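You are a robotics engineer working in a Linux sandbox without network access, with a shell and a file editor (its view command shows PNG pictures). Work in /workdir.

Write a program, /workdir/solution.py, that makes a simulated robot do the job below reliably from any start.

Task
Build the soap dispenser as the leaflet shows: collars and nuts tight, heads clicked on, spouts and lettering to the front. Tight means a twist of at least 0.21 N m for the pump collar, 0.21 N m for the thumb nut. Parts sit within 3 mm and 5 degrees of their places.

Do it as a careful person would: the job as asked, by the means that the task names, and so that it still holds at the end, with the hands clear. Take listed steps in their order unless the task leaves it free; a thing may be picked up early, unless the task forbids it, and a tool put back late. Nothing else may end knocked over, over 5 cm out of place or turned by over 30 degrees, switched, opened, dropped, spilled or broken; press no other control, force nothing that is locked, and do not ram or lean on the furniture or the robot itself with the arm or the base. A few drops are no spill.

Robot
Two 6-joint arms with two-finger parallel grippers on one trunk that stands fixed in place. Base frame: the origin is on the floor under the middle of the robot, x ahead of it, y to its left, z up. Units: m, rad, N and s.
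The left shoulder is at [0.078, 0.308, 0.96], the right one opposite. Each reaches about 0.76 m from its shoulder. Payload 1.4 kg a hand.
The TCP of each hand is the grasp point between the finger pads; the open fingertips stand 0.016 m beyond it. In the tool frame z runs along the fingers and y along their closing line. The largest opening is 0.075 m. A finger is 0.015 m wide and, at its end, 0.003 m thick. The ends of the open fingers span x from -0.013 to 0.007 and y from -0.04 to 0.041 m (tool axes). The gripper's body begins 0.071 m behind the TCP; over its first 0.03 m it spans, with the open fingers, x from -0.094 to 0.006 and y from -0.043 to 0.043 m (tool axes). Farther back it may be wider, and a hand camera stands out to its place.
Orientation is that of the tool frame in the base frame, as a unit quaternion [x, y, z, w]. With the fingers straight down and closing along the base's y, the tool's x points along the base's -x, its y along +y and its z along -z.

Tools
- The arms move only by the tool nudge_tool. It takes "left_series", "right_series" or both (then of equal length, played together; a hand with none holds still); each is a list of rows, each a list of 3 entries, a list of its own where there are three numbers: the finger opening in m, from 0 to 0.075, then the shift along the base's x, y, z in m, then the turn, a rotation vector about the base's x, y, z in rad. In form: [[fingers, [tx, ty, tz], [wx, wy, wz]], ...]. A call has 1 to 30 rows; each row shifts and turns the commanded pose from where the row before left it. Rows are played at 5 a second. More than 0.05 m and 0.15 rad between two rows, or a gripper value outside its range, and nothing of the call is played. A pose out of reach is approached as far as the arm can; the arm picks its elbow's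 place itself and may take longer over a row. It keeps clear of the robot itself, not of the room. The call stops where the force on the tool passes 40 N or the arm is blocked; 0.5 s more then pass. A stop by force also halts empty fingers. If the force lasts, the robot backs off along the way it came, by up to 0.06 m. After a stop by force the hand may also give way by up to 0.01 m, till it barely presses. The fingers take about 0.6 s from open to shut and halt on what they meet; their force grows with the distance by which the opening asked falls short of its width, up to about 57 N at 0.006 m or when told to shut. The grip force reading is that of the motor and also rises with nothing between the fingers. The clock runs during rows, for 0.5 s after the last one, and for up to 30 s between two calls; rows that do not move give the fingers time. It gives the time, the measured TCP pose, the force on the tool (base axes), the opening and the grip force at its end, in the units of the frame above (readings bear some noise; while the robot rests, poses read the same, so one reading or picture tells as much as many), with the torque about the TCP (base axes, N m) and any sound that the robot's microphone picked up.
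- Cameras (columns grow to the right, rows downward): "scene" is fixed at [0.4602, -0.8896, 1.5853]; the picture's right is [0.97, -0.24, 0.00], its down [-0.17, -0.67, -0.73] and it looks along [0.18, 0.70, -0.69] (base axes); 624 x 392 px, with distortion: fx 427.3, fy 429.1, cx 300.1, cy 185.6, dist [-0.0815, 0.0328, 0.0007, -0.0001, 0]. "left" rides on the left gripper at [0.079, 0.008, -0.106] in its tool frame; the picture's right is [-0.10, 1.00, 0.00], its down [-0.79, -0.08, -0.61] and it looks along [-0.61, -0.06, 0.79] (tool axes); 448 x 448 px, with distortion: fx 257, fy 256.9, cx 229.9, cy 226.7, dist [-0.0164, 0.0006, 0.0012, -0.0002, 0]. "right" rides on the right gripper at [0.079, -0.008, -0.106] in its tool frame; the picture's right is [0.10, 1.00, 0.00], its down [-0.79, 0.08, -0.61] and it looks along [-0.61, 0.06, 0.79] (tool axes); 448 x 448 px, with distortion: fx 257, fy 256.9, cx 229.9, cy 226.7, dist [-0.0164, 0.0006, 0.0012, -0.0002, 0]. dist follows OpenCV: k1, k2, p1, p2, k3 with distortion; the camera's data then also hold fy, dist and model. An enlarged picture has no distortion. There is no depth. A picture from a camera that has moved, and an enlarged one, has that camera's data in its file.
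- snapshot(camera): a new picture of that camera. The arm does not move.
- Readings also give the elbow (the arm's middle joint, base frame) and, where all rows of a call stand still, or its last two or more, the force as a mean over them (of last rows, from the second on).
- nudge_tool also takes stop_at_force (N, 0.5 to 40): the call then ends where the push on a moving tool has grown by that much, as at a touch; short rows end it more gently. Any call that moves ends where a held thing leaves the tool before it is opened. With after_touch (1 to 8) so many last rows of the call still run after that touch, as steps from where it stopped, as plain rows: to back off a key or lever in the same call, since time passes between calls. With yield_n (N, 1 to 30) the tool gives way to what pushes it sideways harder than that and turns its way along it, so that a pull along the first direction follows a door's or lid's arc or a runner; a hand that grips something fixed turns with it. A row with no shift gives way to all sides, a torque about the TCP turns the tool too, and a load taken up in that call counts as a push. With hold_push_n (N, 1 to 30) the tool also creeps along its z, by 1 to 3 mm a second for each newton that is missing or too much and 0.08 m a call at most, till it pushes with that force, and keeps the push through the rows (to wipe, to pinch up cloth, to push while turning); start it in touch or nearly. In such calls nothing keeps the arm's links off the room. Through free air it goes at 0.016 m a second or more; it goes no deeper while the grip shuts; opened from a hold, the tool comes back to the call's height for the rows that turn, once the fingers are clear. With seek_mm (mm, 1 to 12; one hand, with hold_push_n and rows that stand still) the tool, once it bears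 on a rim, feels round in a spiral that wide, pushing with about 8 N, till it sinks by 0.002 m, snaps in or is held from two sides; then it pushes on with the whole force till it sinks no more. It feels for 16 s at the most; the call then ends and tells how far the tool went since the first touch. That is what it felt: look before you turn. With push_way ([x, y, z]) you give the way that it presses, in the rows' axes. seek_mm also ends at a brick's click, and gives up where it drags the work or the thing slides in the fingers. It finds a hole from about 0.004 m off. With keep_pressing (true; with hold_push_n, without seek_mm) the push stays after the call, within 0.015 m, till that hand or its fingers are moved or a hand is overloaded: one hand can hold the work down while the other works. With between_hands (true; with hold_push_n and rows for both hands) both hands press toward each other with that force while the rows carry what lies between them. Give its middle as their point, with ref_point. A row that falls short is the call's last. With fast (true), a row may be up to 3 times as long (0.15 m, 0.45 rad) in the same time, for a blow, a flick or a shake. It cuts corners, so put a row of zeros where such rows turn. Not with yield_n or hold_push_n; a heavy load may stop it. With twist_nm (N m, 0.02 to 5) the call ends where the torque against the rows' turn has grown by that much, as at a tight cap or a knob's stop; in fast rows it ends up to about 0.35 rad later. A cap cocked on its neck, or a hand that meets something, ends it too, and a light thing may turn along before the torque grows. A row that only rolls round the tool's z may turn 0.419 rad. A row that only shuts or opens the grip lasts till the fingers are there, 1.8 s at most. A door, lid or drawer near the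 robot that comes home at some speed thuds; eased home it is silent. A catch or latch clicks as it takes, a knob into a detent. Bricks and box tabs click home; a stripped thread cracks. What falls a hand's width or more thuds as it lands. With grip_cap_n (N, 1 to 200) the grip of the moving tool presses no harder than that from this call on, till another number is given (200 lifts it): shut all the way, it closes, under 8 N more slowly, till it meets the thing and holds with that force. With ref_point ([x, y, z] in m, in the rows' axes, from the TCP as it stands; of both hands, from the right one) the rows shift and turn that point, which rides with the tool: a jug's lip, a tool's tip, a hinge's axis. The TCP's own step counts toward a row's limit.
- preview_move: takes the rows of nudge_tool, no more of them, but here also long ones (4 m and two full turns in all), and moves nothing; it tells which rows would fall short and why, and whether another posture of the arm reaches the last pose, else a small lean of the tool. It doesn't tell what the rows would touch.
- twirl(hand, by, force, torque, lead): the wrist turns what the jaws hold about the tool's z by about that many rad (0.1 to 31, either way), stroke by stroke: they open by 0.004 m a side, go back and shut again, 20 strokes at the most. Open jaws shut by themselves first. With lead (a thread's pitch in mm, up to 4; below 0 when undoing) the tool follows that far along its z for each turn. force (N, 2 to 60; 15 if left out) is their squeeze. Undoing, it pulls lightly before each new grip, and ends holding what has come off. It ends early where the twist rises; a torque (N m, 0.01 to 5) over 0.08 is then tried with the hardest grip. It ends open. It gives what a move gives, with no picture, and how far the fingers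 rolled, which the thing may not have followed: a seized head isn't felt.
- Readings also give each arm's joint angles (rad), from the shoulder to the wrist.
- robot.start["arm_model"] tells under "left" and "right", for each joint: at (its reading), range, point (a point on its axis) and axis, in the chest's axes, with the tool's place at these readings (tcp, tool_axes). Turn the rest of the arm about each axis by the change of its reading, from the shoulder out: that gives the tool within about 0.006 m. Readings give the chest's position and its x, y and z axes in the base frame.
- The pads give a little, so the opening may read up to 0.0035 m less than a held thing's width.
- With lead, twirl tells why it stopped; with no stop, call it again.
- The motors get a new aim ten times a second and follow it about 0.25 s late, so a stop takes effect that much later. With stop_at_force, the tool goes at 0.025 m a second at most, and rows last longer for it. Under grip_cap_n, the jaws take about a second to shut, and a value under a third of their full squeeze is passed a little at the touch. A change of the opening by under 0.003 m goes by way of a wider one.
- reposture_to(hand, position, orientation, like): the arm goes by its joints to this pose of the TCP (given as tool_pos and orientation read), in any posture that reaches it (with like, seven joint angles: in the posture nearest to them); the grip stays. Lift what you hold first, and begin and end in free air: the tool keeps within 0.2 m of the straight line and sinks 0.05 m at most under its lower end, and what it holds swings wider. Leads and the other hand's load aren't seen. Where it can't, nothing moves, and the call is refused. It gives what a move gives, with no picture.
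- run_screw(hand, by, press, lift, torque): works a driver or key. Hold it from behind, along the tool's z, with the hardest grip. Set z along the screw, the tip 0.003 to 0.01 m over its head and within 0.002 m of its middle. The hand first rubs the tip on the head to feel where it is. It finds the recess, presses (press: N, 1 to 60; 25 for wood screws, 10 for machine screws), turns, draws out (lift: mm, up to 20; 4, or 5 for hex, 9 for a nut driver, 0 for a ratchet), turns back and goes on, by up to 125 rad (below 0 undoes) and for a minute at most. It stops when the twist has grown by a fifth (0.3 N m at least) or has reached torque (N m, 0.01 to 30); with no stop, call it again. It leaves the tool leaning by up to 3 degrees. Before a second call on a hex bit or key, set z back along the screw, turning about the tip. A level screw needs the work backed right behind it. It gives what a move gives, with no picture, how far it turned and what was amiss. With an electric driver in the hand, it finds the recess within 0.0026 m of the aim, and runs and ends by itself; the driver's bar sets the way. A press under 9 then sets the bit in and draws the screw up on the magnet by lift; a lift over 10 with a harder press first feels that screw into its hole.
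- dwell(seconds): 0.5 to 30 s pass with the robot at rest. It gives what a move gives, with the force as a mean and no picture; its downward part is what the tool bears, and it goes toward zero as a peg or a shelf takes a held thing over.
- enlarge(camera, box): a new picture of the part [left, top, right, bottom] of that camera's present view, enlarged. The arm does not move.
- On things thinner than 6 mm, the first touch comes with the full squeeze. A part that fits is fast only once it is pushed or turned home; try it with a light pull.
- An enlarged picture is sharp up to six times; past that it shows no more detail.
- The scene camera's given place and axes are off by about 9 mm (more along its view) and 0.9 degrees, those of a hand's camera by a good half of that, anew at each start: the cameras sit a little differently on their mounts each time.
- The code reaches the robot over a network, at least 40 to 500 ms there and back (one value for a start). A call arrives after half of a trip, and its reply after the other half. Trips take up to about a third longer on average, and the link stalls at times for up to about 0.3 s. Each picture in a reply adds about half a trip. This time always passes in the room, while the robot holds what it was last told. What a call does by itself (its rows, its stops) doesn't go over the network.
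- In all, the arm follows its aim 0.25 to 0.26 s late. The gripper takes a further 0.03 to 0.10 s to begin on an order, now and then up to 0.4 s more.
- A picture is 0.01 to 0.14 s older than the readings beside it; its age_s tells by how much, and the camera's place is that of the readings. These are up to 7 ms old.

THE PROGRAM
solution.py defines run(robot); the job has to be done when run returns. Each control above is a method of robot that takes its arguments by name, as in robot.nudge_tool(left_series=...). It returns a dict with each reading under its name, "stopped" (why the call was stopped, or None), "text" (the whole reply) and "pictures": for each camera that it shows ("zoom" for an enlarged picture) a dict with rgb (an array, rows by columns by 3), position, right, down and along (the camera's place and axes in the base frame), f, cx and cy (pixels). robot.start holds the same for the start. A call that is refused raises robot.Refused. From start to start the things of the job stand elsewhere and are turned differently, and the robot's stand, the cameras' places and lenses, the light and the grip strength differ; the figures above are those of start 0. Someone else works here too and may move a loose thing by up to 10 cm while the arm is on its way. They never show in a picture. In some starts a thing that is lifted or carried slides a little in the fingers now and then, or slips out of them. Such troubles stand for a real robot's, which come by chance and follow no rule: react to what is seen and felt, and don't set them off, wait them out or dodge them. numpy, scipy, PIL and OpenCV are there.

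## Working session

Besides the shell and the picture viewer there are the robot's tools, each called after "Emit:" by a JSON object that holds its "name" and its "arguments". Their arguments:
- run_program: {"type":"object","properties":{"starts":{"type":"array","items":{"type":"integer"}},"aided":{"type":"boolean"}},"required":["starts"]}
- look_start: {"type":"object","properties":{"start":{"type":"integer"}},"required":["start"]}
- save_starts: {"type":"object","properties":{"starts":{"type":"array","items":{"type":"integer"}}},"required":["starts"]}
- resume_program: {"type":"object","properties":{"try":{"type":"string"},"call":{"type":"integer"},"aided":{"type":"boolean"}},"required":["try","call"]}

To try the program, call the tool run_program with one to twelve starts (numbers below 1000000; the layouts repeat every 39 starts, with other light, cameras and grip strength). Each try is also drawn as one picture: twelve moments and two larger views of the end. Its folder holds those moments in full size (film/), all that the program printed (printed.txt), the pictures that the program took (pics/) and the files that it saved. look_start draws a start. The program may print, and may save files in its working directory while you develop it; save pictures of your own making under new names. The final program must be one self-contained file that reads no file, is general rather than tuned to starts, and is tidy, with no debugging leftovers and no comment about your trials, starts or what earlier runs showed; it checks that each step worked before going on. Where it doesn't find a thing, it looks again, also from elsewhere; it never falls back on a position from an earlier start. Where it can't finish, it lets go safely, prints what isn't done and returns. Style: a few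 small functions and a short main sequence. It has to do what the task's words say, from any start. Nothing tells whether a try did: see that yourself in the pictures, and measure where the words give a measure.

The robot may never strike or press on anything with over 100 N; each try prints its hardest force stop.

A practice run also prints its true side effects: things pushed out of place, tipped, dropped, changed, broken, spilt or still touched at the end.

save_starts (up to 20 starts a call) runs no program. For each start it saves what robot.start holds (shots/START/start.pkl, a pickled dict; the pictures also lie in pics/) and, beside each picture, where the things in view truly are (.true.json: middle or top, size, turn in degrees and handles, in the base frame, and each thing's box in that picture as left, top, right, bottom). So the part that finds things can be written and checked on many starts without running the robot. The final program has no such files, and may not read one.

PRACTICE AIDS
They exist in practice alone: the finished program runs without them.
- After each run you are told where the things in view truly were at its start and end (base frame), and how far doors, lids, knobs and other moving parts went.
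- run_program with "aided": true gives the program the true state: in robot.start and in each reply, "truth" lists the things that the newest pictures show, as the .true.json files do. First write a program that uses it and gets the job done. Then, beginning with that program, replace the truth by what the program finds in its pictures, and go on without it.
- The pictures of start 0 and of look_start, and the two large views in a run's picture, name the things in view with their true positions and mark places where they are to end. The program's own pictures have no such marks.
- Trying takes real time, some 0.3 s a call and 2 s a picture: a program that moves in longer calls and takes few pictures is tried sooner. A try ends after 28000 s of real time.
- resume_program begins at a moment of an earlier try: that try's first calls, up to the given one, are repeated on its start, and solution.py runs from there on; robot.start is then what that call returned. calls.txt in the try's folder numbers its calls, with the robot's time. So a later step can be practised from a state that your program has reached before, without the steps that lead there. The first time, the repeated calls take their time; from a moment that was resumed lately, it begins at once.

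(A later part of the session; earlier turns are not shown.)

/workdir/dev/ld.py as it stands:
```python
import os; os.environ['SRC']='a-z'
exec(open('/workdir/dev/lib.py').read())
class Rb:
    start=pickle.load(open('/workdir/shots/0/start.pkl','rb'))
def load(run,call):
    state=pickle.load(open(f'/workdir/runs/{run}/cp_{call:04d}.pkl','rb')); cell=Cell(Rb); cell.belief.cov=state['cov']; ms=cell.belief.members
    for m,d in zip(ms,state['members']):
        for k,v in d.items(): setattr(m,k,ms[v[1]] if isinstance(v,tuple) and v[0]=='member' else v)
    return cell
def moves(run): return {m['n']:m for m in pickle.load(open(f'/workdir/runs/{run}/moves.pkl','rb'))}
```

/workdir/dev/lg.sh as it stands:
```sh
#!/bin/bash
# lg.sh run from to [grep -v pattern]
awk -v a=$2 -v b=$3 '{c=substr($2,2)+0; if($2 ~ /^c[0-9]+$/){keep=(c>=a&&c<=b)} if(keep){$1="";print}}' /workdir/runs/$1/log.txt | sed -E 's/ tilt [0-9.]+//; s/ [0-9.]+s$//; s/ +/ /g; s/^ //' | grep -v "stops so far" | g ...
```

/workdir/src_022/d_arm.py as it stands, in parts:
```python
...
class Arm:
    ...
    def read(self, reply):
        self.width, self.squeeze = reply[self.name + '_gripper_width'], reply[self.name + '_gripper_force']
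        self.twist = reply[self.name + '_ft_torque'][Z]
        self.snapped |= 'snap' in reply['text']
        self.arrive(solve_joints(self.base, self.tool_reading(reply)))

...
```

```bash
cd /workdir; ls runs | tail -12; ls runs/022_*49* | head -30; cat dev/wrap.py dev/tr2.py; nproc; free -m
```

```text
019_start8
020_start10
020_start16
020_start2
020_start7
021_start10
022_start41
022_start42
022_start43
022_start46
022_start49
022_start54
calls.txt
cp_0085.pkl
cp_0134.pkl
cp_0236.pkl
cp_0299.pkl
cp_0363.pkl
cp_0430.pkl
cp_0482.pkl
cp_0531.pkl
cp_0575.pkl
cp_0619.pkl
cp_0727.pkl
cp_0836.pkl
cp_0926.pkl
cp_1032.pkl
cp_1168.pkl
cp_1292.pkl
cp_1346.pkl
cp_1402.pkl
cp_1456.pkl
cp_1462.pkl
film
film.png
fits.pkl
log.txt
moves.pkl
pics
printed.txt
solution.py
v0008.jpg


# ================================================================ development wrapper
import pickle, time, os, traceback, zlib, base64, io
np.set_printoptions(precision=1, suppress=True, linewidth=220)
DEV = dict(t=0., n=0, pic=0, fits=[], truth={}, log=[], t0=time.time())
def say(*a):
    DEV['log'].append('%6.1f c%d ' % (DEV['t'], DEV['n']) + ' '.join(str(x) for x in a))
    with open('log.txt', 'a') as f: f.write(DEV['log'][-1] + '\n')
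class Spy:
    def __init__(s, robot): s.r, s.start, s.Refused = robot, robot.start, robot.Refused
    def __getattr__(s, name):
        def call(**k):
            r = getattr(s.r, name)(**k); DEV['n'] += 1; DEV['t'] = r.get('time', DEV['t']); DEV['last'] = r
            if r.get('pictures'): DEV['pic'] = DEV['n']; DEV['picture'] = r['pictures'].get('zoom'); DEV['now'] = r.get('truth', [])
            if r.get('stopped'): say('STOPPED', r['stopped'])
            for line in r['text'].split('\n'):
                if line.split(':')[0].split('_')[0] not in ('time', 'left', 'right', 'chest position', 'chest axes') and name != 'enlarge' and line.strip() and 'joints allow' not in line and 'stops so far' not in line: say('   >', line[:260])
            return r
        return call
def fmt(T): return '(%.1f %.1f %.1f | %.1f %.1f %.1f)' % (*T[:3, 3] * 1e3, *log6(T)[3:] / DEG)
def fmt6(d): return '(%.2f %.2f %.2f | %.2f %.2f %.2f)' % (*d[:3] * 1e3, *d[3:] / DEG)
def overlay(view, shape, T, good=True):
    if not hasattr(view, 'dbg'): view.dbg = np.clip(255 * (view.smooth[..., ::-1] / 255) ** .75, 0, 255).astype(np.uint8); view.no = DEV['pic']
    o = Outline(view, shape, T, 3)
    if len(o.points):
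        for u, w in zip(o.project(T)[0], o.match(T, 1.2)[1]):
            x, y = np.round(u).astype(int); view.dbg[y, x] = ((0, 255, 0) if w > .15 else (255, 0, 255)) if good else (0, 0, 255)
    cv2.imwrite('v%04d.jpg' % view.no, view.dbg[::-1, ::-1], [cv2.IMWRITE_JPEG_QUALITY, 88, cv2.IMWRITE_JPEG_SAMPLING_FACTOR, cv2.IMWRITE_JPEG_SAMPLING_FACTOR_444] if hasattr(cv2, 'IMWRITE_JPEG_SAMPLING_FACTOR') else [])
_best_fit = best_fit
def best_fit(view, shape, expected, cov, count=3):
    DEV['fit'] = f = _best_fit(view, shape, expected, cov, count); DEV['exp'] = expected, cov; return f
def tell(f): return 'none' if f is None else 'sc %.2f tint %.2f n %d sur %.1f' % (f.score, f.tint, f.count, f.surprise)
def truth_miss(thing):
    c = centre(thing); key = thing.name.split()[-1 if thing.name[-1].isalpha() else 0]
    ts = [t for t in DEV.get('now', []) if key in t['name']]
    if not ts: return ''
    t = min(ts, key=lambda t: np.linalg.norm(c - t['centre'])); return 'truth %s tilt %s' % ((c - t['centre']) * 1e3, t['tilt'])
_measure = Cell.measure
def measure(s, view, arm, thing, *a):
    DEV['fit'] = None; t = time.process_time(); good = _measure(s, view, arm, thing, *a); f = DEV['fit']; e, cov = DEV['exp']
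    overlay(view, thing.shape, f.pose if f and f.score else e, good)
    DEV['fits'].append(dict(pic=view.no, name=thing.name, exp=e, cov=cov, pose=f and f.pose, good=good, screens=[(DEV['names'].get(id(a)), b, c) for a, b, c in view.screens[:-4] + [view.screens[-2], view.screens[-1]]], widths=[s.other(arm).width, arm.width]))
    say(' fit', arm.name[0], thing.name, 'OK' if good else 'BAD', tell(f), 'moved', fmt6(log6(inv(e) @ s.belief.expect(arm.camera, thing)[0])), truth_miss(thing), '%.1fs' % (time.process_time() - t))
    return good
Cell.measure = measure
_discover = Cell.discover
def discover(s, view, arm, thing, *a, **k):
    t = time.process_time(); f = _discover(s, view, arm, thing, *a, **k)
    if f: s.hang_screens(view, arm, thing); overlay(view, thing.shape, f.pose)
    say(' discover', arm.name[0], thing.name, tell(f), fmt(arm.camera.pose() @ f.pose) if f else '', truth_miss(thing) if f else '', '%.1fs' % (time.process_time() - t)); return f
Cell.discover = discover
_fingers = Cell.measure_fingers
def measure_fingers(s, arm):
    good = _fingers(s, arm); say(' fingers', arm.name, good, tell(DEV['fit']), fmt6(gap(arm.mount, arm.camera.local))); return good
Cell.measure_fingers = measure_fingers
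_send = Arm.send
def send(s, *a, **k):
    r = _send(s, *a, **k); DEV.setdefault('moves', []).append(dict(n=DEV['n'], arm=s.name, q=s.q, lag=solve_joints(s.base, s.command) - s.q, sag=s.sag, way=s.way, width=s.width, squeeze=s.squeeze, force=r[s.name + '_force'], torque=r[s.name + '_ft_torque'], held=s.held and s.held.name)); return r
Arm.send = send
def checkpoint(cell, tag, **extra):
    state = dict(cov=cell.belief.cov, members=[], extra=extra, call=DEV['n'], tag=tag)
    ms = cell.belief.members
    for m in ms:
        state['members'].append({k: (('member', ms.index(v)) if isinstance(v, (Thing, Arm)) else v) for k, v in vars(m).items() if k not in ('robot', 'belief', 'shape', 'lens', 'slot') and type(v).__name__ not in ('Seat', 'Grip')})
    state['lens'] = [{k: (None if k == 'rgb' else v) for k, v in a.lens.items()} for a in cell.arms]
    pickle.dump(state, open('cp_%04d.pkl' % DEV['n'], 'wb')); say('CHECKPOINT', tag)
def restore(robot, blob):
    state = pickle.loads(zlib.decompress(base64.b85decode(blob))); robot.start = dict(robot.start, pictures={n: dict(l, rgb=np.ones((448, 448, 3))) for n, l in zip(('left', 'right'), state['lens'])})
    cell = Cell(robot); cell.belief.cov = state['cov']; ms = cell.belief.members; DEV['n'] = state['call']
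    for m, d in zip(ms, state['members']):
        for k, v in d.items(): setattr(m, k, ms[v[1]] if isinstance(v, tuple) and v[0] == 'member' else v)
    return cell, state
def traced(name, show=lambda *a, **k: ''):
    f = globals()[name]
    def g(*a, **k):
        say(name, *[x.name for x in a if hasattr(x, 'name')], show(*a, **k))
        try: return f(*a, **k)
        except Trouble as e:
            if not hasattr(e, 'told'): e.told = 1; say('TROUBLE in', name, e)
            raise
    globals()[name] = g
real_run = run
def run(robot):
    robot = Spy(robot); cell = None
    try:
        cell, state = restore(robot, STATE) if STATE else (Cell(robot), None)
        DEV['names'] = {id(m.shape): m.name for m in cell.belief.members if getattr(m, 'shape', None)}
        dev_main(cell, state)
    except Exception:
        say(traceback.format_exc()); print(traceback.format_exc()[-300:])
    finally:
        pickle.dump(DEV['fits'], open('fits.pkl', 'wb'))
        pickle.dump(DEV.get('moves'), open('moves.pkl', 'wb'))
        if cell: checkpoint(cell, 'end')
        print('t %.0f calls %d real %.0f' % (DEV['t'], DEV['n'], time.time() - DEV['t0']))
for n in('calibrate','take_stock','comb','pick','set_down','enter','push_home','post_observer','let_go','start_thread','screw_down','click_on','drag','clear_gap'):
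    if n in globals(): traced(n)
def truth_of(thing):
    key=thing.name.split()[-1 if thing.name[-1].isalpha() else 0]; c=centre(thing)
    ts=[t for t in DEV.get('now',[]) if key in t['name']]
    if not ts: return ''
    t=min(ts,key=lambda t:np.linalg.norm(c-t['centre'])); return 'true %s yaw %d tilt %d'%(np.array(t['centre'])*1e3,t['yaw'],t['tilt'])
def ft(arm): return 'F %s T %s'%(DEV['last'].get(arm.name+'_force'),DEV['last'].get(arm.name+'_ft_torque'))
_plan=plan_move
def plan_move(cell,thing,goals,rise,*x,**k):
    t=time.process_time(); a,g,e,f=r=_plan(cell,thing,goals,rise,*x,**k); T=thing.pose()@g.tool; E=e@g.tool
    d=lambda T:'yaw %.0f pitch %.0f slack %.2f'%(heading(T@turn(Z,np.pi/2))/DEG-90,pitch_of(T)/DEG,a.slack(T))
    say('plan',thing.name,a.name,'w%.0f'%(g.width*1e3),'z%.0f'%(apply(g.tool,PINCH)[2]*1e3),d(T),'->',d(E),'final' if f else fmt(e),'%.1fs'%(time.process_time()-t)); return r
_trim=Arm.trim
def trim(s,target,tip,allowed,above=0,**k):
    n=DEV['n']; m0=s.miss(target,tip,above)[0]; ok=_trim(s,target,tip,allowed,above,**k); say('  trim',DEV['n']-n,fmt6(m0),'' if ok else '-> '+fmt6(s.miss(target,tip,above)[0])); return ok
Arm.trim=trim
_sink=Arm.sink
def sink(s,d,f,*x,**k):
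    n=DEV['n']; a=s.pose()@shift(PINCH); ok=_sink(s,d,f,*x,**k); say('  sink %.1f'%(d*1e3),f,ok,DEV['n']-n,'moved',fmt6(gap(a,s.pose()@shift(PINCH))),ft(s)); return ok
Arm.sink=sink
_grip=Arm.grip
def grip(s,*a,**k):
    _grip(s,*a,**k); say('  grip %.1f -> %.1f %.0fN'%(s.opening*1e3,s.width*1e3,s.squeeze))
Arm.grip=grip
_watch=watch_seat
def watch_seat(cell,arm,thing,seat,*x,**k):
    ok=_watch(cell,arm,thing,seat,*x,**k); c=cell.belief.expect(seat.parent,thing)[1]; say('  SEAT',thing.name,thing in ok and len(ok)>1,fmt(inv(seat.pose())@thing.pose()),'sd',np.sqrt(np.diag(c))[:3]*1e3,truth_of(thing)); return ok
_stroke=stroke
def stroke(arm,tools,drop,*a):
    _stroke(arm,tools,drop,*a); say('  stroke',arm.name,len(tools),'miss',fmt6(gap(arm.pose()@shift(PINCH),shift(-drop*UP)@tools[-1]@shift(PINCH))),ft(arm))
_tighten=tighten
def tighten(arm,thing,f):
    n=DEV['n']; a=arm.pose()@shift(PINCH); ok=_tighten(arm,thing,f); say('  TIGHTEN',ok,f,DEV['n']-n,fmt6(gap(a,arm.pose()@shift(PINCH))),ft(arm))
    if ok and DEV.get('strip'): DEV['strip'](arm,thing)
    return ok
2
               total        used        free      shared  buff/cache   available
Mem:            3987         377        3400          13         444        3609
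Swap:              0           0           0
```

```bash
cd /workdir; cat src/c_see.py
```

```text
# ---------------------------------------------------------------- fitting models to pictures

# hue and its tolerance in degrees, least and most saturation
COLOURS = {'green': (135, 35, .25, 1), 'purple': (268, 32, .2, 1), 'orange': (28, 13, .62, 1),
           'gold': (50, 20, .4, 1), 'blue': (208, 22, .22, 1), 'grey': (0, 180, 0, .24), 'black': (0, 180, 0, .5)}
GOOD_FIT, GOOD_FIND = .17, .2


def camera_pose(picture):
    T = shift(picture['position'])
    T[:3, :3] = Rotation.from_matrix(np.c_[picture['right'], picture['down'], picture['along']]).as_matrix()
    return T


class View:
    """An undistorted picture, its edges, and the screens (shape, pose, margin) that stand in the way."""

    def __init__(self, picture, balance=1):
        self.focus, self.centre = picture['f'], np.array([picture['cx'], picture['cy']])
        self.size, self.screens, self.masks = np.array(picture['rgb'].shape[1::-1]), [], {}
        self.smooth = cv2.GaussianBlur((picture['rgb'] * balance).astype(np.float32), (0, 0), 1)
        light = self.smooth.mean(2, keepdims=True)
        layers = np.concatenate([light, 1.5 * (self.smooth - light)], 2)
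        gx, gy = cv2.Sobel(layers, -1, 1, 0) / 8, cv2.Sobel(layers, -1, 0, 1) / 8
        xx, xy, yy = (gx * gx).sum(2), (gx * gy).sum(2), (gy * gy).sum(2)
        floor = 3 * np.sqrt(np.median(xx + yy)) + .024 * cv2.GaussianBlur(light, (0, 0), 4) + .05
        self.tensor = np.stack([xx, xy, yy, floor], 2).astype(np.float32)

    def pixels(self, points):
        return points[..., :2] / points[..., 2:] * self.focus + self.centre

    def rays(self, pixels):
        return np.c_[(pixels - self.centre) / self.focus, np.ones(len(pixels))]

    def mask(self, colour):
        if colour not in self.masks:
            hue, saturation, value = cv2.split(cv2.cvtColor(self.smooth / 255, cv2.COLOR_RGB2HSV))
            middle, tolerance, least, most = COLOURS[colour]
            lit = value < .5 * np.percentile(value, 75) if colour == 'black' else value > .06
            self.masks[colour] = (lit & (abs((hue - middle + 180) % 360 - 180) <= tolerance)
                                  & (saturation >= least) & (saturation <= most))
        return self.masks[colour]

    def inside(self, pixels):
        return ((pixels > 3) & (pixels < self.size - 4)).all(-1)

    def sample(self, layer, pixels):
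        u, v = np.moveaxis(np.clip(np.round(pixels), 0, self.size - 1).astype(int), -1, 0)
        return layer[v, u]

    def screened(self, points, own=None):
        """Which points, given in the camera's frame, lie behind a screen."""
        hidden = np.zeros(len(points), bool)
        for shape, pose, margin in self.screens:
            if shape is not own:
                hidden |= shape.hides(apply(inv(pose), points), inv(pose)[:3, 3], margin)
        return hidden

    def shadow(self, *screens):
        """The pixels that these screens cover."""
        layer = np.zeros(self.size[::-1], np.uint8)
        for shape, pose, _ in screens:
            for ids, _, _ in shape.solids:
                seen = apply(pose, shape.points[ids])
                if seen[:, Z].min() > .01:
                    cv2.fillConvexPoly(layer, cv2.convexHull(self.pixels(seen).astype(np.int32)), 1)
        return cv2.dilate(layer, np.ones((7, 7))) > 0

    def tint(self, shape, T):
        """The share of a shape's visible inside that has its colour."""
        core = apply(T, shape.core)
        core = core[self.inside(self.pixels(core)) & ~self.screened(core, shape)]
        return self.sample(self.mask(shape.colour), self.pixels(core)).mean() if shape.colour and len(core) else 1.

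    def blurred(self, sigma):
        other = copy.copy(self)
        other.tensor = cv2.GaussianBlur(self.tensor, (0, 0), sigma)
        return other

    def edges(self, pixels, normals):
        """The strength of an edge across these normals, raw and on a scale from 0 to 1."""
        xx, xy, yy, floor = np.moveaxis(
            cv2.remap(self.tensor, pixels.astype(np.float32), None, cv2.INTER_LINEAR), -1, 0)
        a, b = normals.astype(np.float32).T[..., None]
        across = np.maximum(xx * a * a + 2 * xy * a * b + yy * b * b, 0)
        strength = np.maximum(np.sqrt(across) - 1.5 * np.sqrt(np.maximum(xx + yy - across, 0)), 0)
        return strength, (strength / (strength + floor + 1e-3)) ** 2


class Outline:
    """Evenly spaced points on the edges of a shape that can be seen in a view."""

    def __init__(self, view, shape, T, step=4., screened=True):
        seen = apply(T, shape.points)
        flat = view.pixels(np.c_[seen[:, :2], np.maximum(seen[:, 2], .005)])
        pairs = [shape.creases]
        for ids, _, outlined in shape.solids:
            if outlined:
                hull = ids[cv2.convexHull(flat[ids].astype(np.float32), returnPoints=False)[:, 0]]
                pairs.append(np.c_[hull, np.roll(hull, -1)])
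        pairs = np.concatenate(pairs)
        pairs = pairs[(seen[pairs, 2] > .02).all(1)]
        lengths = np.linalg.norm(flat[pairs[:, 1]] - flat[pairs[:, 0]], axis=1).clip(0, 2000)
        marks = np.arange(step / 2, lengths.sum(), step)
        which = np.searchsorted(np.cumsum(lengths), marks)
        self.view, self.pairs = view, pairs[which]
        self.shares = 1 - (np.cumsum(lengths)[which] - marks) / lengths[which]
        self.bind(shape)
        if screened:
            self.keep(view.inside(view.pixels(apply(T, self.points))))
            self.keep(~view.screened(apply(T, self.points), shape))
        self.keep(~shape.hides(self.points, inv(T)[:3, 3], -.15 * MM))

    def thinned(self, count, weights=None):
        """Keeps so many points, the more densely the greater their weights."""
        total = np.cumsum(np.ones(len(self.points)) if weights is None else weights)
        self.keep(np.unique(np.searchsorted(total, (np.arange(count) + .5) / count * total[-1])) if len(total) else [])
        return self

    def leverage(self, T, cov):
        """Shares by which the points count if each direction of doubt is to count alike."""
        _, normals, motion = self.project(T)
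        slope = np.einsum('ni,nij->nj', normals, motion)
        shares = (slope @ np.linalg.inv(slope.T @ slope + len(slope) / 10 * np.linalg.inv(cov)) * slope).sum(1)
        shares = np.minimum(shares / shares.mean(), 6) + .3
        return shares / shares.sum()

    def bind(self, shape):
        start, end = shape.points[self.pairs.T]
        self.points, self.tangents = start + self.shares[:, None] * (end - start), unit(end - start)

    def keep(self, chosen):
        for name in 'pairs', 'shares', 'points', 'tangents':
            setattr(self, name, getattr(self, name)[chosen])

    def project(self, T):
        """Pixels and edge normals of the points, and how the pixels move with the pose."""
        seen = apply(T, self.points)
        slope = np.concatenate([np.tile(np.eye(2), (len(seen), 1, 1)), -seen[:, :2, None] / seen[:, 2:, None]], 2)
        slope = slope * (self.view.focus / seen[:, 2:, None]) @ T[:3, :3]
        along = unit(np.einsum('nij,nj->ni', slope, self.tangents))
        motion = np.concatenate([slope, np.cross(self.points[:, None], slope)], 2)
        return self.view.pixels(seen), along[:, ::-1] * [1, -1], motion

    def match(self, T, sigma):
        """For each point the offset of the best edge nearby, its worth, and the offset's slope in the pose."""
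        pixels, normals, motion = self.project(T)
        steps = np.arange(-np.ceil(3 * sigma) - 1, np.ceil(3 * sigma) + 2)
        strength, worth = self.view.edges(pixels[:, None] + steps[:, None] * normals[:, None], normals)
        a, b, c = strength[:, :-2], strength[:, 1:-1], strength[:, 2:]
        offsets = steps[1:-1] + np.clip((a - c) / np.minimum(a - 2 * b + c, -1e-6) / 2, -.5, .5)
        worth = np.where((b >= a) & (b > c), worth[:, 1:-1] * np.exp(-(offsets / sigma) ** 2 / 2), 0)
        best = np.arange(len(pixels)), worth.argmax(1)
        return offsets[best], worth[best], np.einsum('ni,nij->nj', normals, motion)


def ball_grid(radii, limit):
    """Integer points inside an ellipsoid, or None if there are too many."""
    grid = np.zeros((1, 0))
    for k, radius in enumerate(radii):
        ticks = np.arange(-int(radius), int(radius) + 1)
        grid = np.c_[np.repeat(grid, len(ticks), 0), np.tile(ticks, len(grid))]
        grid = grid[((grid / radii[:k + 1]) ** 2).sum(1) <= 1]
        if len(grid) > limit:
            return None
    return grid


def peaks(scores, places, apart, count):
    """Indices of the best scores whose places lie apart."""
    scores, found = scores.copy(), []
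    while len(found) < count and len(scores) and scores.max() > -1:
        found.append(scores.argmax())
        scores[np.linalg.norm(places - places[found[-1]], axis=1) < apart] = -1
    return found


def guesses(view, shape, T, cov, count):
    """Searches the doubt about a pose; gives the likeliest poses and the coarseness in pixels."""
    outline = Outline(view, shape, T)
    if len(outline.points) < 12:
        return [], 0
    pixels, normals, motion = outline.thinned(140, outline.leverage(T, cov)).project(T)
    root = np.linalg.cholesky(cov)
    _, sizes, ways = np.linalg.svd(np.einsum('ni,nij->nj', normals, motion) @ root / len(pixels) ** .5, False)
    step = 2.2
    while (grid := ball_grid(3.2 * sizes / step + 1e-6, 9000)) is None:
        step *= 1.2
    sigmas = grid * step / (sizes + 1e-6)
    moves = sigmas @ ways @ root.T
    spots = pixels[:, None] + (motion @ moves.T).transpose(0, 2, 1)
    scores = view.blurred(step / 2).edges(spots, normals)[1].mean(0) * np.exp(-(sigmas ** 2).sum(1) / 80)
    return [T @ exp6(moves[i]) for i in peaks(scores, grid, 2.3, count)], step


class Fit:
    """A pose refined on the edges in a view, from a guess and against an expectation."""

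    def __init__(self, view, shape, guess, expected, cov, sigma):
        self.pose, self.score, self.count, self.tint, self.surprise = guess, 0, 0, 0, 0
        prior = np.linalg.inv(cov)
        for stage in np.geomspace(max(sigma, 1.2), 1.2, 4):
            outline = Outline(view, shape, self.pose)
            if len(outline.points) < 12:
                return
            for last in 0, 0, 1:
                offsets, worth, slope = outline.match(self.pose, stage)
                self.weight, self.pull = (slope.T * worth / stage ** 2 @ term for term in (slope, offsets))
                off = log6(inv(expected) @ self.pose)
                if not last or stage > 1.3:
                    self.pose = self.pose @ exp6(np.linalg.solve(self.weight + prior, self.pull - prior @ off))
        self.score, self.count, self.surprise = worth @ outline.leverage(self.pose, cov), len(worth), off @ prior @ off
        self.tint = view.tint(shape, self.pose)
        self.temper(outline.points)

    def temper(self, points, flaw=.2 * MM):
        """Limits the trust in the fit by what a small flaw of the model would do to it."""
        middle, eye = points.mean(0), inv(self.pose)[:3, 3]
        ratio = flaw / np.linalg.norm(points.std(0))
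        floor = np.diag([flaw ** 2 / 2] * 3 + [ratio ** 2] * 3)
        floor[:3, :3] += np.outer(middle - eye, middle - eye) * ratio ** 2
        carry = adjoint(shift(middle))
        damp = np.linalg.inv(np.eye(6) + self.weight @ carry @ floor @ carry.T)
        self.weight, self.pull = damp @ self.weight, damp @ self.pull

    def merit(self):
        return self.score * (.4 + .6 * self.tint) * np.exp(-self.surprise / 120)


def best_fit(view, shape, expected, cov, count=3):
    cov = cov + np.diag(doubt(.2, .2, .1, .1) ** 2)
    poses, step = guesses(view, shape, expected, cov, count)
    return max((Fit(view, shape, pose, expected, cov, 1.2 * step) for pose in poses), key=Fit.merit, default=None)


def pinned(view, shape, T, cov, pixels):
    """The doubt about a pose that is left once its place in the picture is known to so many pixels."""
    motion = Outline(view, shape, T, screened=False).project(T)[2].mean(0) / pixels
    return np.linalg.inv(np.linalg.inv(cov + np.diag(doubt(.2, .2, .1, .1) ** 2)) + motion.T @ motion)


def halo(view, shape, T):
    """Points, in the shape's frame, that are seen just outside of it."""
    points = shape.points[cv2.convexHull(view.pixels(apply(T, shape.points)).astype(np.float32), returnPoints=False)[:, 0]]
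    points = np.r_[points, points[:1]]
    along = np.r_[0, np.cumsum(np.linalg.norm(np.diff(points, axis=0), axis=1))]
    ring = np.transpose([np.interp(np.linspace(0, along[-1], 32), along, axis) for axis in points.T])
    sight = unit(ring - inv(T)[:3, 3])
    outward = unit(np.cross(np.gradient(ring, axis=0), sight))
    outward *= np.sign((outward * (ring - ring.mean(0))).sum())
    return ring + outward * (.012 * along[-1] + 3 * T[Z, 3] / view.focus)


def coloured_share(view, colour, pixels):
    clear = view.inside(pixels) & ~view.sample(view.blind, pixels)
    return (view.sample(view.mask(colour), pixels) & clear).sum(-1) / (clear.sum(-1) + 1e-9), clear.mean(-1)


def sightings(view, shape, to_camera, poses, spacing):
    """Scores poses in the room, all turned alike, by colour and by edges blurred to the spacing in pixels."""
    seen = lambda points, places: view.pixels(apply(to_camera, points @ poses[0, :3, :3].T + places[:, None]))
    scores, places = np.zeros(len(poses)), poses[:, :3, 3]
    pixels = seen(shape.core, places)
    tint, in_view = coloured_share(view, shape.colour, pixels)
    tiles = np.where((tint > .55) & (in_view > .45), pixels.mean(1) // (32 * spacing) @ [1, 100], np.nan)
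    for tile in np.unique(tiles[tiles == tiles]):
        ids = np.flatnonzero(tiles == tile)
        ids = ids[np.argsort(-tint[ids])[:400]]
        T = to_camera @ poses[ids[0]]
        outline = Outline(view, shape, T, 2 * spacing, screened=False).thinned(90)
        if len(outline.points) > 5:
            pixels = seen(outline.points, places[ids])
            worth = view.edges(pixels.swapaxes(0, 1), outline.project(T)[1])[1].T
            clear = view.inside(pixels) & ~view.sample(view.blind, pixels)
            spill = coloured_share(view, shape.colour, seen(halo(view, shape, T), places[ids]))[0]
            scores[ids] = ((worth * clear).sum(1) / (.6 * clear.sum(1) + .4 * clear.shape[1])
                           * tint[ids] ** 2 * (1 - spill / 2) ** 3)
    return scores
```

```bash
cd /workdir; for d in runs/022_*; do echo $d $(tail -1 $d/printed.txt) $(grep -c enlarge $d/calls.txt) pics; stat -c '%y' $d/log.txt $d/film.png | cut -c12-19 | tr '\n' ' '; echo; done; cat runs/022_start4[369]/printed.txt
```

```text
runs/022_start41 t 1053 calls 629 real 1456 180 pics
23:32:15 00:00:00 
runs/022_start42 t 2438 calls 1351 real 2908 417 pics
23:56:30 00:00:00 
runs/022_start43 t 3760 calls 2107 real 5585 480 pics
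00:41:45 00:00:00 
runs/022_start46 t 2718 calls 1506 real 3984 381 pics
00:14:26 00:00:00 
runs/022_start49 t 2298 calls 1462 real 3423 366 pics
00:05:43 00:00:00 
runs/022_start54 t 289 calls 142 real 478 45 pics
23:15:59 00:00:00 
c112 make_room: the left arm was stopped: out of reach
c119 make_room: lost sight of the bracket
c143 make_room: the fingers do not get around the bracket
c905 green refill: the green refill does not go into its seat
c1122 collar 1: the fingers do not get around the collar 1
c1234 collar 2: the fingers do not get around the collar 2
c1300 collar 2: the fingers do not get around the collar 2
c1373 collar 3: the fingers do not get around the collar 3
c1443 collar 3: the collar 3 sticks 13 mm above its seat
c1541 lock bar: the left arm was stopped: stopped in row 5 (left hand): the held thing left the tool; the commanded pose is now the measured one
t 3760 calls 2107 real 5585
c290 purple refill: the fingers do not get around the purple refill
c395 purple refill: the purple refill sticks 12 mm above its seat
c616 insert 3: lost sight of the insert 3
c934 collar 3: the right arm was stopped: stopped in row 1 (right hand): the held thing left the tool; the commanded pose is now the measured one
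t 2718 calls 1506 real 3984
c738 collar 2: the fingers do not get around the collar 2
t 2298 calls 1462 real 3423
```

```bash
cd /workdir; dev/lg.sh 022_start42 780 900 '^c[0-9]+ fit' 230 | head -90
```

```text
c780 SEAT collar 1 True (-0.0 0.0 6.9 | 0.1 -0.1 -0.0) sd [0.1 0.2 0.2] true [411. 55. 881.] yaw -78
c783 trim 3 (1.60 -0.94 10.21 | -0.08 -0.25 0.04) -> (0.27 -0.51 7.92 | 0.97 2.23 0.07)
c784 grip 0.0 -> 30.0 10N
c785 stroke left 21 miss (0.69 0.56 8.21 | -0.33 -0.87 -0.40) F [-5.9, 4.2, 1.1] T [0.04, -0.05, 0.06]
c787 grip 45.0 -> 44.5 0N
c789 SEAT collar 1 True (-0.1 0.0 5.3 | 0.1 -0.1 -0.0) sd [0.1 0.2 0.2] true [411. 55. 880.] yaw 84
c792 trim 3 (2.48 -2.31 9.64 | -0.31 -0.41 -0.16) -> (-1.97 0.50 4.15 | 1.95 3.26 -0.11)
c793 grip 0.0 -> 31.8 9N
c794 stroke left 21 miss (0.13 -0.64 5.36 | -0.21 -0.58 -0.56) F [-5.0, 3.0, 2.9] T [0.04, 0.03, 0.07]
c796 grip 45.0 -> 44.9 0N
c798 SEAT collar 1 True (0.1 -0.0 3.5 | 0.1 0.0 -0.0) sd [0.1 0.2 0.2] true [411. 55. 878.] yaw -113
c801 trim 3 (1.14 -2.25 9.16 | -0.28 -0.16 -0.18) -> (0.59 -0.65 6.71 | 1.15 2.18 0.00)
c802 grip 0.0 -> 30.5 8N
c803 stroke left 21 miss (-2.66 -2.13 7.55 | -0.81 0.06 -0.34) F [-7.6, 2.9, 0.8] T [0.06, -0.16, 0.12]
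c805 grip 45.0 -> 45.0 0N
c807 SEAT collar 1 True (0.0 -0.0 2.1 | 0.1 -0.0 -0.0) sd [0.1 0.2 0.3] true [410. 55. 876.] yaw 50
c810 trim 3 (0.67 -1.02 7.73 | 0.07 0.05 0.10) -> (0.71 -1.27 8.82 | 1.11 1.36 0.33)
c811 grip 0.0 -> 30.6 12N
c812 stroke left 21 miss (-4.91 -3.92 6.37 | -0.77 0.03 -0.93) F [-6.8, 3.6, 2.1] T [-0.01, -0.06, 0.17]
c814 grip 45.0 -> 44.8 0N
c816 grip 0.0 -> 48.8 50N
c822 TIGHTEN False 0.08 7 (3.76 -0.61 2.58 | -0.39 -0.78 -10.25) F [-1.2, -1.6, -4.0] T [-0.09, 0.04, 0.12]
c824 grip 45.0 -> 44.7 47N
c826 SEAT collar 1 False (0.0 0.0 0.4 | 0.0 0.0 0.0) sd [0.2 0.2 0.7] true [419. 30. 879.] yaw 67
c827 SEAT collar 1 False (0.0 0.0 0.4 | 0.0 0.0 0.0) sd [0.6 0.6 2.8] true [419. 30. 879.] yaw 67
c827 TROUBLE in screw_down lost sight of the collar 1
c827 FAILED collar 1 : lost sight of the collar 1
c827 recover
c827 withdraw left
c829 grip 60.9 -> 60.6 1N
c832 withdraw right
c834 grip 56.5 -> 56.6 0N
c836 discover l collar 1 none
c838 discover l collar 1 none
c841 discover r collar 1 none
c843 discover r collar 1 none
c843 comb
c846 discover l collar 1 none
c848 discover l collar 1 none
c850 discover l collar 1 none
c852 discover l collar 1 none
c855 discover r collar 1 none
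c857 discover r collar 1 none
c860 discover l collar 1 none
c862 discover l collar 1 none
c865 discover r collar 1 none
c867 discover r collar 1 none
c870 discover l collar 1 none
c872 discover l collar 1 none
c874 discover l collar 1 none
c876 discover l collar 1 none
c879 discover r collar 1 none
c881 discover r collar 1 none
c884 discover l collar 1 none
c886 discover l collar 1 none
c889 discover r collar 1 none
c891 discover r collar 1 none
c894 discover l collar 1 none
c896 discover l collar 1 none
c898 discover l collar 1 none
c900 discover l collar 1 none
```

```bash
cd /workdir; cat > dev/t.py <<'E'
exec(open('/workdir/dev/ld.py').read())
M=moves(sys.argv[1])
for n in range(int(sys.argv[2]),int(sys.argv[3])+1):
    if n in M:
        m=M[n]; print(n,m['arm'][0],'q',m['q'].round(3),'lag',(m['lag']*1e3).round().astype(int),'sag',(m['sag']*1e3).round().astype(int),'F',np.round(m['force']).astype(int),'w%.0f'%(m['width']*1e3))
E
python3 dev/t.py 022_start42 745 826; dev/lg.sh 022_start42 700 780 '^c[0-9]+ fit' 200
```

```text
745 r q [ 0.81  0.59 -0.16 -0.96 -0.05 -0.09] lag [  3  35  -6   4   1 -10] sag [ 2 -8 -6  4  1 -9] F [-4 -3  3] w30
746 r q [ 0.81  0.6  -0.16 -0.96 -0.05 -0.09] lag [ 3 41 -2 13  1 -9] sag [ 2 -8 -6  4  1 -9] F [-3 -3  4] w30
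747 r q [ 0.81  0.6  -0.16 -0.96 -0.04 -0.09] lag [  3  47   1  21  -1 -11] sag [ 2 -8 -6  4  1 -9] F [-3 -4  5] w30
750 r q [ 0.81  0.59 -0.17 -0.96 -0.05 -0.09] lag [ 3 -5 -4  2  4 -8] sag [ 2 -8 -6  4  1 -9] F [0 0 1] w30
751 r q [ 0.81  0.59 -0.17 -0.96 -0.05 -0.09] lag [ 3 -5 -5  2  4 -8] sag [ 2 -8 -6  4  1 -9] F [-1 -2 -2] w44
752 l q [ 0.21 -0.23  0.11 -0.12 -0.07 -0.22] lag [  0   4 -76  53  20  13] sag [ -7   2 -20  20   6  -1] F [ 1 -1 -3] w61
753 r q [ 0.81  0.5  -0.26 -0.76 -0.05 -0.09] lag [  5 -29 -30  15  -2 -13] sag [ 2 -8 -6  4  1 -9] F [ 1  0 -3] w44
755 r q [-0.17 -0.24  0.09 -0.14  0.04  0.18] lag [-2 -8  4 18 11 -1] sag [ 2 -8 -6  4  1 -9] F [4 1 3] w44
756 l q [-0.63  0.66 -0.41 -0.18  0.25  1.74] lag [ -5  39 -90  54  12   6] sag [ -7   6 -20  20   6  -1] F [-6  6 -2] w57
758 l q [-0.61  0.68 -0.3  -0.31  0.25  1.72] lag [  8  26 -38  41 -12 -20] sag [ -4   8 -20  20   4  -3] F [ 0 -1  3] w57
760 l q [-0.62  0.67 -0.28 -0.34  0.26  1.72] lag [  4  -3 -46  49   0  -8] sag [ -4   8 -20  20   4  -3] F [ 2 -3  0] w57
761 l q [-0.62  0.64 -0.25 -0.36  0.26  1.7 ] lag [ -1   3 -43  44   4  -8] sag [ -4   8 -20  20   4  -3] F [ 1 -2  1] w57
762 l q [-0.62  0.63 -0.22 -0.38  0.26  1.7 ] lag [  0   7 -55  46   3  -5] sag [ -4   8 -20  20   4  -3] F [ 0  0 -1] w57
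763 l q [-0.62  0.6  -0.2  -0.41  0.26  1.71] lag [  0  14 -46  51   2  -7] sag [ -4   8 -20  20   4  -3] F [ 2 -2  1] w57
764 l q [-0.62  0.6  -0.18 -0.42  0.26  1.71] lag [ -2   3 -51  42   3  -6] sag [ -4   8 -20  20   4  -3] F [2 0 1] w57
765 l q [-0.62  0.57 -0.16 -0.44  0.26  1.7 ] lag [ -3  20 -42  44   2  -3] sag [ -4   8 -20  20   4  -3] F [ 1 -1  1] w57
766 l q [-0.62  0.57 -0.15 -0.45  0.26  1.7 ] lag [ -4  20 -51  53   2  -3] sag [ -4   8 -20  20   4  -3] F [0 0 2] w31
767 l q [-0.59  0.68 -0.32 -0.29 -0.28 -1.79] lag [  4  32 -29  39  -5 -27] sag [ -4   8 -20  20   4  -3] F [-6  3  4] w30
768 l q [-0.59  0.67 -0.31 -0.3  -0.28 -1.79] lag [ -1   9 -21  24   4  -4] sag [ -4   8 -20  20   4  -3] F [1 0 4] w30
769 l q [-0.59  0.67 -0.31 -0.3  -0.28 -1.79] lag [ -1  10 -23  25   4  -4] sag [ -4   8 -20  20   4  -3] F [-2  2  1] w44
770 l q [-0.61  0.67 -0.28 -0.33  0.24  1.73] lag [ -8  30 -74  73  -7   3] sag [ -4   8 -20  20   4  -3] F [-4  3 -1] w44
772 l q [-0.61  0.65 -0.26 -0.35  0.23  1.73] lag [ -2   5 -43  40   5  -8] sag [ -3   6 -20  20   5  -5] F [ 3 -3  2] w44
773 l q [-0.61  0.63 -0.24 -0.36  0.24  1.73] lag [ -2   9 -36  36   3  -7] sag [ -3   6 -20  20   5  -5] F [ 2 -1  1] w44
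774 l q [-0.61  0.63 -0.23 -0.37  0.24  1.73] lag [ -2   3 -37  32  -1  -7] sag [ -3   6 -20  20   5  -5] F [ 3 -1  1] w44
775 l q [-0.61  0.63 -0.22 -0.38  0.24  1.73] lag [ -2   5 -40  42   1  -4] sag [ -3   6 -20  20   5  -5] F [ 5 -3  3] w31
776 l q [-0.59  0.69 -0.31 -0.3  -0.28 -1.79] lag [  6  22 -34  41  -5 -26] sag [ -3   6 -20  20   5  -5] F [-7  3  2] w31
777 l q [-0.6   0.69 -0.31 -0.31 -0.28 -1.79] lag [  0   8 -22  25   3  -6] sag [ -3   6 -20  20   5  -5] F [-3  2  3] w31
778 l q [-0.6   0.69 -0.31 -0.31 -0.28 -1.79] lag [  0   7 -22  25   3  -7] sag [ -3   6 -20  20   5  -5] F [-3  1  1] w45
779 l q [-0.61  0.67 -0.28 -0.33  0.24  1.73] lag [ -7  32 -75  71  -6   6] sag [ -3   6 -20  20   5  -5] F [-4  4  0] w45
781 l q [-0.61  0.65 -0.25 -0.35  0.24  1.73] lag [ -1  11 -50  45   5  -9] sag [ -2   5 -20  20   6  -6] F [ 3 -2  2] w45
782 l q [-0.61  0.63 -0.23 -0.37  0.24  1.73] lag [ -1   9 -48  45   4  -6] sag [ -2   5 -20  20   6  -6] F [ 2 -3  0] w45
783 l q [-0.62  0.62 -0.21 -0.39  0.25  1.73] lag [  0   3 -39  41   0  -8] sag [ -2   5 -20  20   6  -6] F [ 2 -2  1] w45
784 l q [-0.61  0.62 -0.21 -0.4   0.24  1.73] lag [ -2   4 -40  43   3  -6] sag [ -2   5 -20  20   6  -6] F [ 1 -1  2] w30
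785 l q [-0.59  0.69 -0.31 -0.3  -0.28 -1.79] lag [  6  20 -32  39  -5 -26] sag [ -2   5 -20  20   6  -6] F [-6  4  1] w30
786 l q [-0.59  0.69 -0.31 -0.31 -0.28 -1.79] lag [  0   8 -24  25   3  -8] sag [ -2   5 -20  20   6  -6] F [-4  2  2] w30
787 l q [-0.59  0.69 -0.31 -0.31 -0.28 -1.79] lag [  0   8 -23  25   3  -8] sag [ -2   5 -20  20   6  -6] F [-3  3  1] w44
788 l q [-0.61  0.68 -0.28 -0.32  0.24  1.73] lag [ -8  28 -67  58  -6   4] sag [ -2   5 -20  20   6  -6] F [-6  5 -2] w44
790 l q [-0.61  0.65 -0.25 -0.36  0.24  1.73] lag [ -2   8 -50  49   6  -9] sag [ -2   4 -20  20   6  -7] F [ 3 -2  1] w44
791 l q [-0.61  0.63 -0.21 -0.39  0.24  1.73] lag [ -1  13 -60  53   5  -5] sag [ -2   4 -20  20   6  -7] F [ 3 -2  1] w44
792 l q [-0.61  0.61 -0.2  -0.42  0.24  1.73] lag [ -1  12 -42  51   3  -9] sag [ -2   4 -20  20   6  -7] F [ 1 -1  2] w44
793 l q [-0.61  0.61 -0.2  -0.42  0.24  1.73] lag [ -1  10 -39  48   4  -9] sag [ -2   4 -20  20   6  -7] F [-2  1  0] w32
794 l q [-0.59  0.69 -0.3  -0.31 -0.28 -1.79] lag [  4  28 -34  40  -6 -28] sag [ -2   4 -20  20   6  -7] F [-5  3  3] w31
795 l q [-0.59  0.68 -0.31 -0.31 -0.28 -1.79] lag [  1   4 -20  20   5  -5] sag [ -2   4 -20  20   6  -7] F [-1  1  2] w31
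796 l q [-0.59  0.68 -0.3  -0.31 -0.28 -1.79] lag [ -1   6 -22  23   6  -6] sag [ -2   4 -20  20   6  -7] F [-2  0  1] w45
797 l q [-0.61  0.67 -0.26 -0.34  0.24  1.73] lag [ -8  38 -83  75  -7   3] sag [ -2   4 -20  20   6  -7] F [-6  5  0] w45
799 l q [-0.61  0.65 -0.24 -0.36  0.24  1.73] lag [  0   7 -46  44   4 -10] sag [ -1   5 -20  20   6  -8] F [ 2 -2  1] w45
800 l q [-0.61  0.64 -0.21 -0.39  0.24  1.73] lag [ -1   9 -52  48   4  -8] sag [ -1   5 -20  20   6  -8] F [ 4 -3  1] w45
801 l q [-0.62  0.62 -0.2  -0.41  0.24  1.73] lag [  0   8 -41  41   4  -9] sag [ -1   5 -20  20   6  -8] F [2 0 1] w45
802 l q [-0.62  0.62 -0.19 -0.42  0.24  1.73] lag [ -1   9 -51  54   4 -10] sag [ -1   5 -20  20   6  -8] F [0 1 0] w30
803 l q [-0.59  0.69 -0.29 -0.33 -0.27 -1.79] lag [  4  24 -36  45 -21 -25] sag [ -1   5 -20  20   6  -8] F [-8  3  1] w30
804 l q [-0.59  0.68 -0.29 -0.33 -0.26 -1.79] lag [  0   6 -20  23   4  -7] sag [ -1   5 -20  20   6  -8] F [-2  1  1] w30
805 l q [-0.59  0.69 -0.29 -0.33 -0.27 -1.79] lag [ -1   6 -20  23   7  -6] sag [ -1   5 -20  20   6  -8] F [ 1 -1  1] w45
806 l q [-0.61  0.67 -0.27 -0.34  0.24  1.73] lag [ -7  31 -63  63  -7   4] sag [ -1   5 -20  20   6  -8] F [-3  3  0] w45
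808 l q [-0.61  0.66 -0.25 -0.36  0.24  1.73] lag [ -2   1 -35  37   5 -11] sag [ -1   5 -20  20   7  -8] F [ 3 -2  2] w45
809 l q [-0.61  0.64 -0.23 -0.38  0.24  1.72] lag [ -2   8 -44  43   4  -1] sag [ -1   5 -20  20   7  -8] F [ 4 -2  1] w45
810 l q [-0.61  0.63 -0.2  -0.4   0.24  1.72] lag [ -2   6 -47  47   6  -6] sag [ -1   5 -20  20   7  -8] F [ 4 -3  2] w45
811 l q [-0.61  0.63 -0.21 -0.4   0.23  1.71] lag [ -1   8 -45  44  10  -5] sag [ -1   5 -20  20   7  -8] F [ 1 -1  2] w31
812 l q [-0.58  0.69 -0.29 -0.33 -0.27 -1.79] lag [ -2  22 -26  40 -18 -29] sag [ -1   5 -20  20   7  -8] F [-7  4  2] w30
813 l q [-0.58  0.69 -0.29 -0.33 -0.26 -1.79] lag [  0   5 -20  24   5  -9] sag [ -1   5 -20  20   7  -8] F [-2  2  2] w30
814 l q [-0.58  0.69 -0.29 -0.33 -0.26 -1.79] lag [ -2   5 -20  24   4  -7] sag [ -1   5 -20  20   7  -8] F [-2  0  1] w45
815 l q [-0.62  0.57 -0.08 -0.71  0.01  0.21] lag [  6 -31 -72  51  77 100] sag [ -1   5 -20  20   7  -8] F [-1  0 -2] w49
816 l q [-0.62  0.57 -0.08 -0.71  0.02  0.22] lag [  8 -30 -73  52  74  93] sag [  4   2 -20  20  13  -2] F [-1 -1 -4] w49
817 l q [-0.62  0.57 -0.07 -0.71  0.01  0.21] lag [  8 -30 -73  48  62  46] sag [  4   2 -20  20  13  -2] F [-2 -1 -5] w49
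818 l q [-0.62  0.57 -0.08 -0.71  0.01  0.21] lag [  9 -30 -71  43  49   3] sag [  4   2 -20  20  13  -2] F [-3 -1 -3] w49
819 l q [-0.62  0.57 -0.08 -0.7   0.01  0.16] lag [  9 -32 -67  38  43  -6] sag [  4   2 -20  20  13  -2] F [-4  0 -2] w48
820 l q [-0.62  0.57 -0.08 -0.71 -0.    0.12] lag [  9 -30 -64  38  35 -13] sag [  4   2 -20  20  13  -2] F [-2 -1 -5] w46
821 l q [-0.62  0.57 -0.09 -0.71 -0.01  0.08] lag [  9 -32 -60  37  31 -25] sag [  4   2 -20  20  13  -2] F [-2 -2 -4] w46
822 l q [-0.62  0.57 -0.08 -0.71 -0.03  0.04] lag [  7 -29 -64  44  30 -29] sag [  4   2 -20  20  13  -2] F [-1 -2 -4] w45
823 l q [-0.62  0.57 -0.07 -0.73 -0.03  0.04] lag [  4   2 -33  32  15  -5] sag [  4   2 -20  20  13  -2] F [ 1 -3  1] w45
824 l q [-0.62  0.57 -0.07 -0.73 -0.03  0.03] lag [  3   2 -34  36  17  -1] sag [  4   2 -20  20  13  -2] F [ 2 -1  2] w45
825 l q [-0.64  0.67 -0.25 -0.46  0.21  1.6 ] lag [ 18  28 -72 177  26 140] sag [  4   2 -20  20  13  -2] F [-2  0 -3] w49
c700 grip 0.0 -> 30.4 51N
c702 enter right
c704 post_observer right
c707 SEAT collar 1 True (0.1 -0.3 55.7 | -0.4 -0.0 -0.0) sd [0.8 0.8 0.7] true [412. 56. 928.] yaw -48
c709 trim 2 (-0.16 0.26 -8.71 | 0.39 0.02 0.04) -> (0.87 0.32 -3.35 | 0.53 -0.45 -0.08)
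c712 SEAT collar 1 True (-0.1 0.0 19.1 | -0.1 -0.2 0.1) sd [0.3 0.3 0.2] true [411. 55. 893.] yaw -48
c716 trim 4 (0.51 0.41 -0.10 | 0.46 -0.14 -0.07) -> (0.34 0.16 -0.63 | 0.36 0.13 -0.19)
c717 SEAT collar 1 True (0.1 -0.7 19.7 | -0.1 -0.4 0.1) sd [0.3 0.4 0.3] true [412. 55. 893.] yaw -48
c718 trim 1 (0.38 1.18 -0.71 | 0.55 0.02 -0.10) -> (-0.05 0.55 -0.63 | 0.39 0.20 -0.22)
c719 SEAT collar 1 True (0.9 0.1 19.9 | 0.1 -0.6 0.2) sd [0.4 0.4 0.3] true [412. 56. 894.] yaw -48
c719 trim 0 (-0.37 0.48 -0.91 | 0.35 0.15 -0.17)
c727 sink 7.9 4 False 8 moved (-0.46 -0.50 -4.76 | -0.26 0.38 0.06) F [-2.3, -3.2, 6.7] T [-0.08, 0.09, 0.0]
c729 SEAT collar 1 True (1.0 0.4 17.5 | 0.4 -0.6 0.3) sd [0.3 0.3 0.2] true [412. 56. 891.] yaw -48
c732 SEAT collar 1 True (0.2 0.1 21.0 | -0.3 0.3 -0.1) sd [0.2 0.2 0.2] true [412. 56. 895.] yaw -49
c733 trim 1 (0.39 0.54 -1.99 | 0.80 -0.84 0.14) -> (0.06 0.20 2.01 | 0.81 -0.66 0.12)
c734 SEAT collar 1 True (-0.4 -0.3 16.9 | -0.8 0.7 -0.1) sd [0.3 0.3 0.3] true [412. 56. 890.] yaw -49
c735 trim 1 (0.60 0.52 2.06 | 0.88 -0.88 0.06) -> (-0.29 0.29 2.03 | 0.77 -0.72 0.08)
c736 SEAT collar 1 True (0.1 0.3 17.3 | -0.6 0.5 -0.0) sd [0.4 0.4 0.3] true [412. 57. 891.] yaw -49
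c736 trim 0 (0.08 -0.04 1.72 | 0.73 -0.74 0.04)
c740 sink 5.3 4 True 4 moved (-0.66 -1.24 -5.50 | -0.41 0.40 -0.05) F [-1.5, -1.0, 1.4] T [-0.06, 0.02, 0.0]
c740 push_home
c747 sink 7.3 2 False 7 moved (0.38 0.93 -2.55 | 0.05 0.13 0.14) F [-3.0, -3.9, 4.7] T [0.0, -0.04, 0.0]
c749 SEAT collar 1 True (0.3 0.2 10.1 | -0.4 0.4 -0.2) sd [0.3 0.3 0.2] true [413. 57. 885.] yaw -49
c749 let_go right
c751 grip 44.4 -> 44.5 0N
c754 SEAT collar 1 True (0.0 -0.1 10.1 | 0.2 -0.1 -0.0) sd [0.3 0.3 0.4] true [411. 55. 884.] yaw -49
c754 screw_down collar 1
c765 trim 6 (2.00 -0.09 11.02 | -0.44 -0.54 -0.92) -> (0.35 0.68 0.79 | 2.48 4.64 0.11)
c766 grip 0.0 -> 31.2 10N
c767 stroke left 21 miss (0.09 1.38 3.88 | 0.02 -0.48 -0.53) F [-6.0, 2.7, 3.5] T [0.04, 0.05, 0.08]
c769 grip 45.0 -> 44.5 0N
c771 SEAT collar 1 True (-0.0 0.0 8.5 | 0.1 -0.1 -0.0) sd [0.1 0.2 0.2] true [411. 54. 883.] yaw 120
c774 trim 3 (2.00 -2.60 11.67 | -0.16 -0.28 -0.36) -> (1.44 -1.85 8.10 | 0.68 1.61 -0.26)
c775 grip 0.0 -> 31.2 7N
c776 stroke left 21 miss (1.16 1.49 8.72 | -0.17 -0.92 -0.37) F [-6.8, 3.0, 2.3] T [-0.03, -0.01, 0.08]
c778 grip 45.0 -> 45.2 0N
c780 SEAT collar 1 True (-0.0 0.0 6.9 | 0.1 -0.1 -0.0) sd [0.1 0.2 0.2] true [411. 55. 881.] yaw -78
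```

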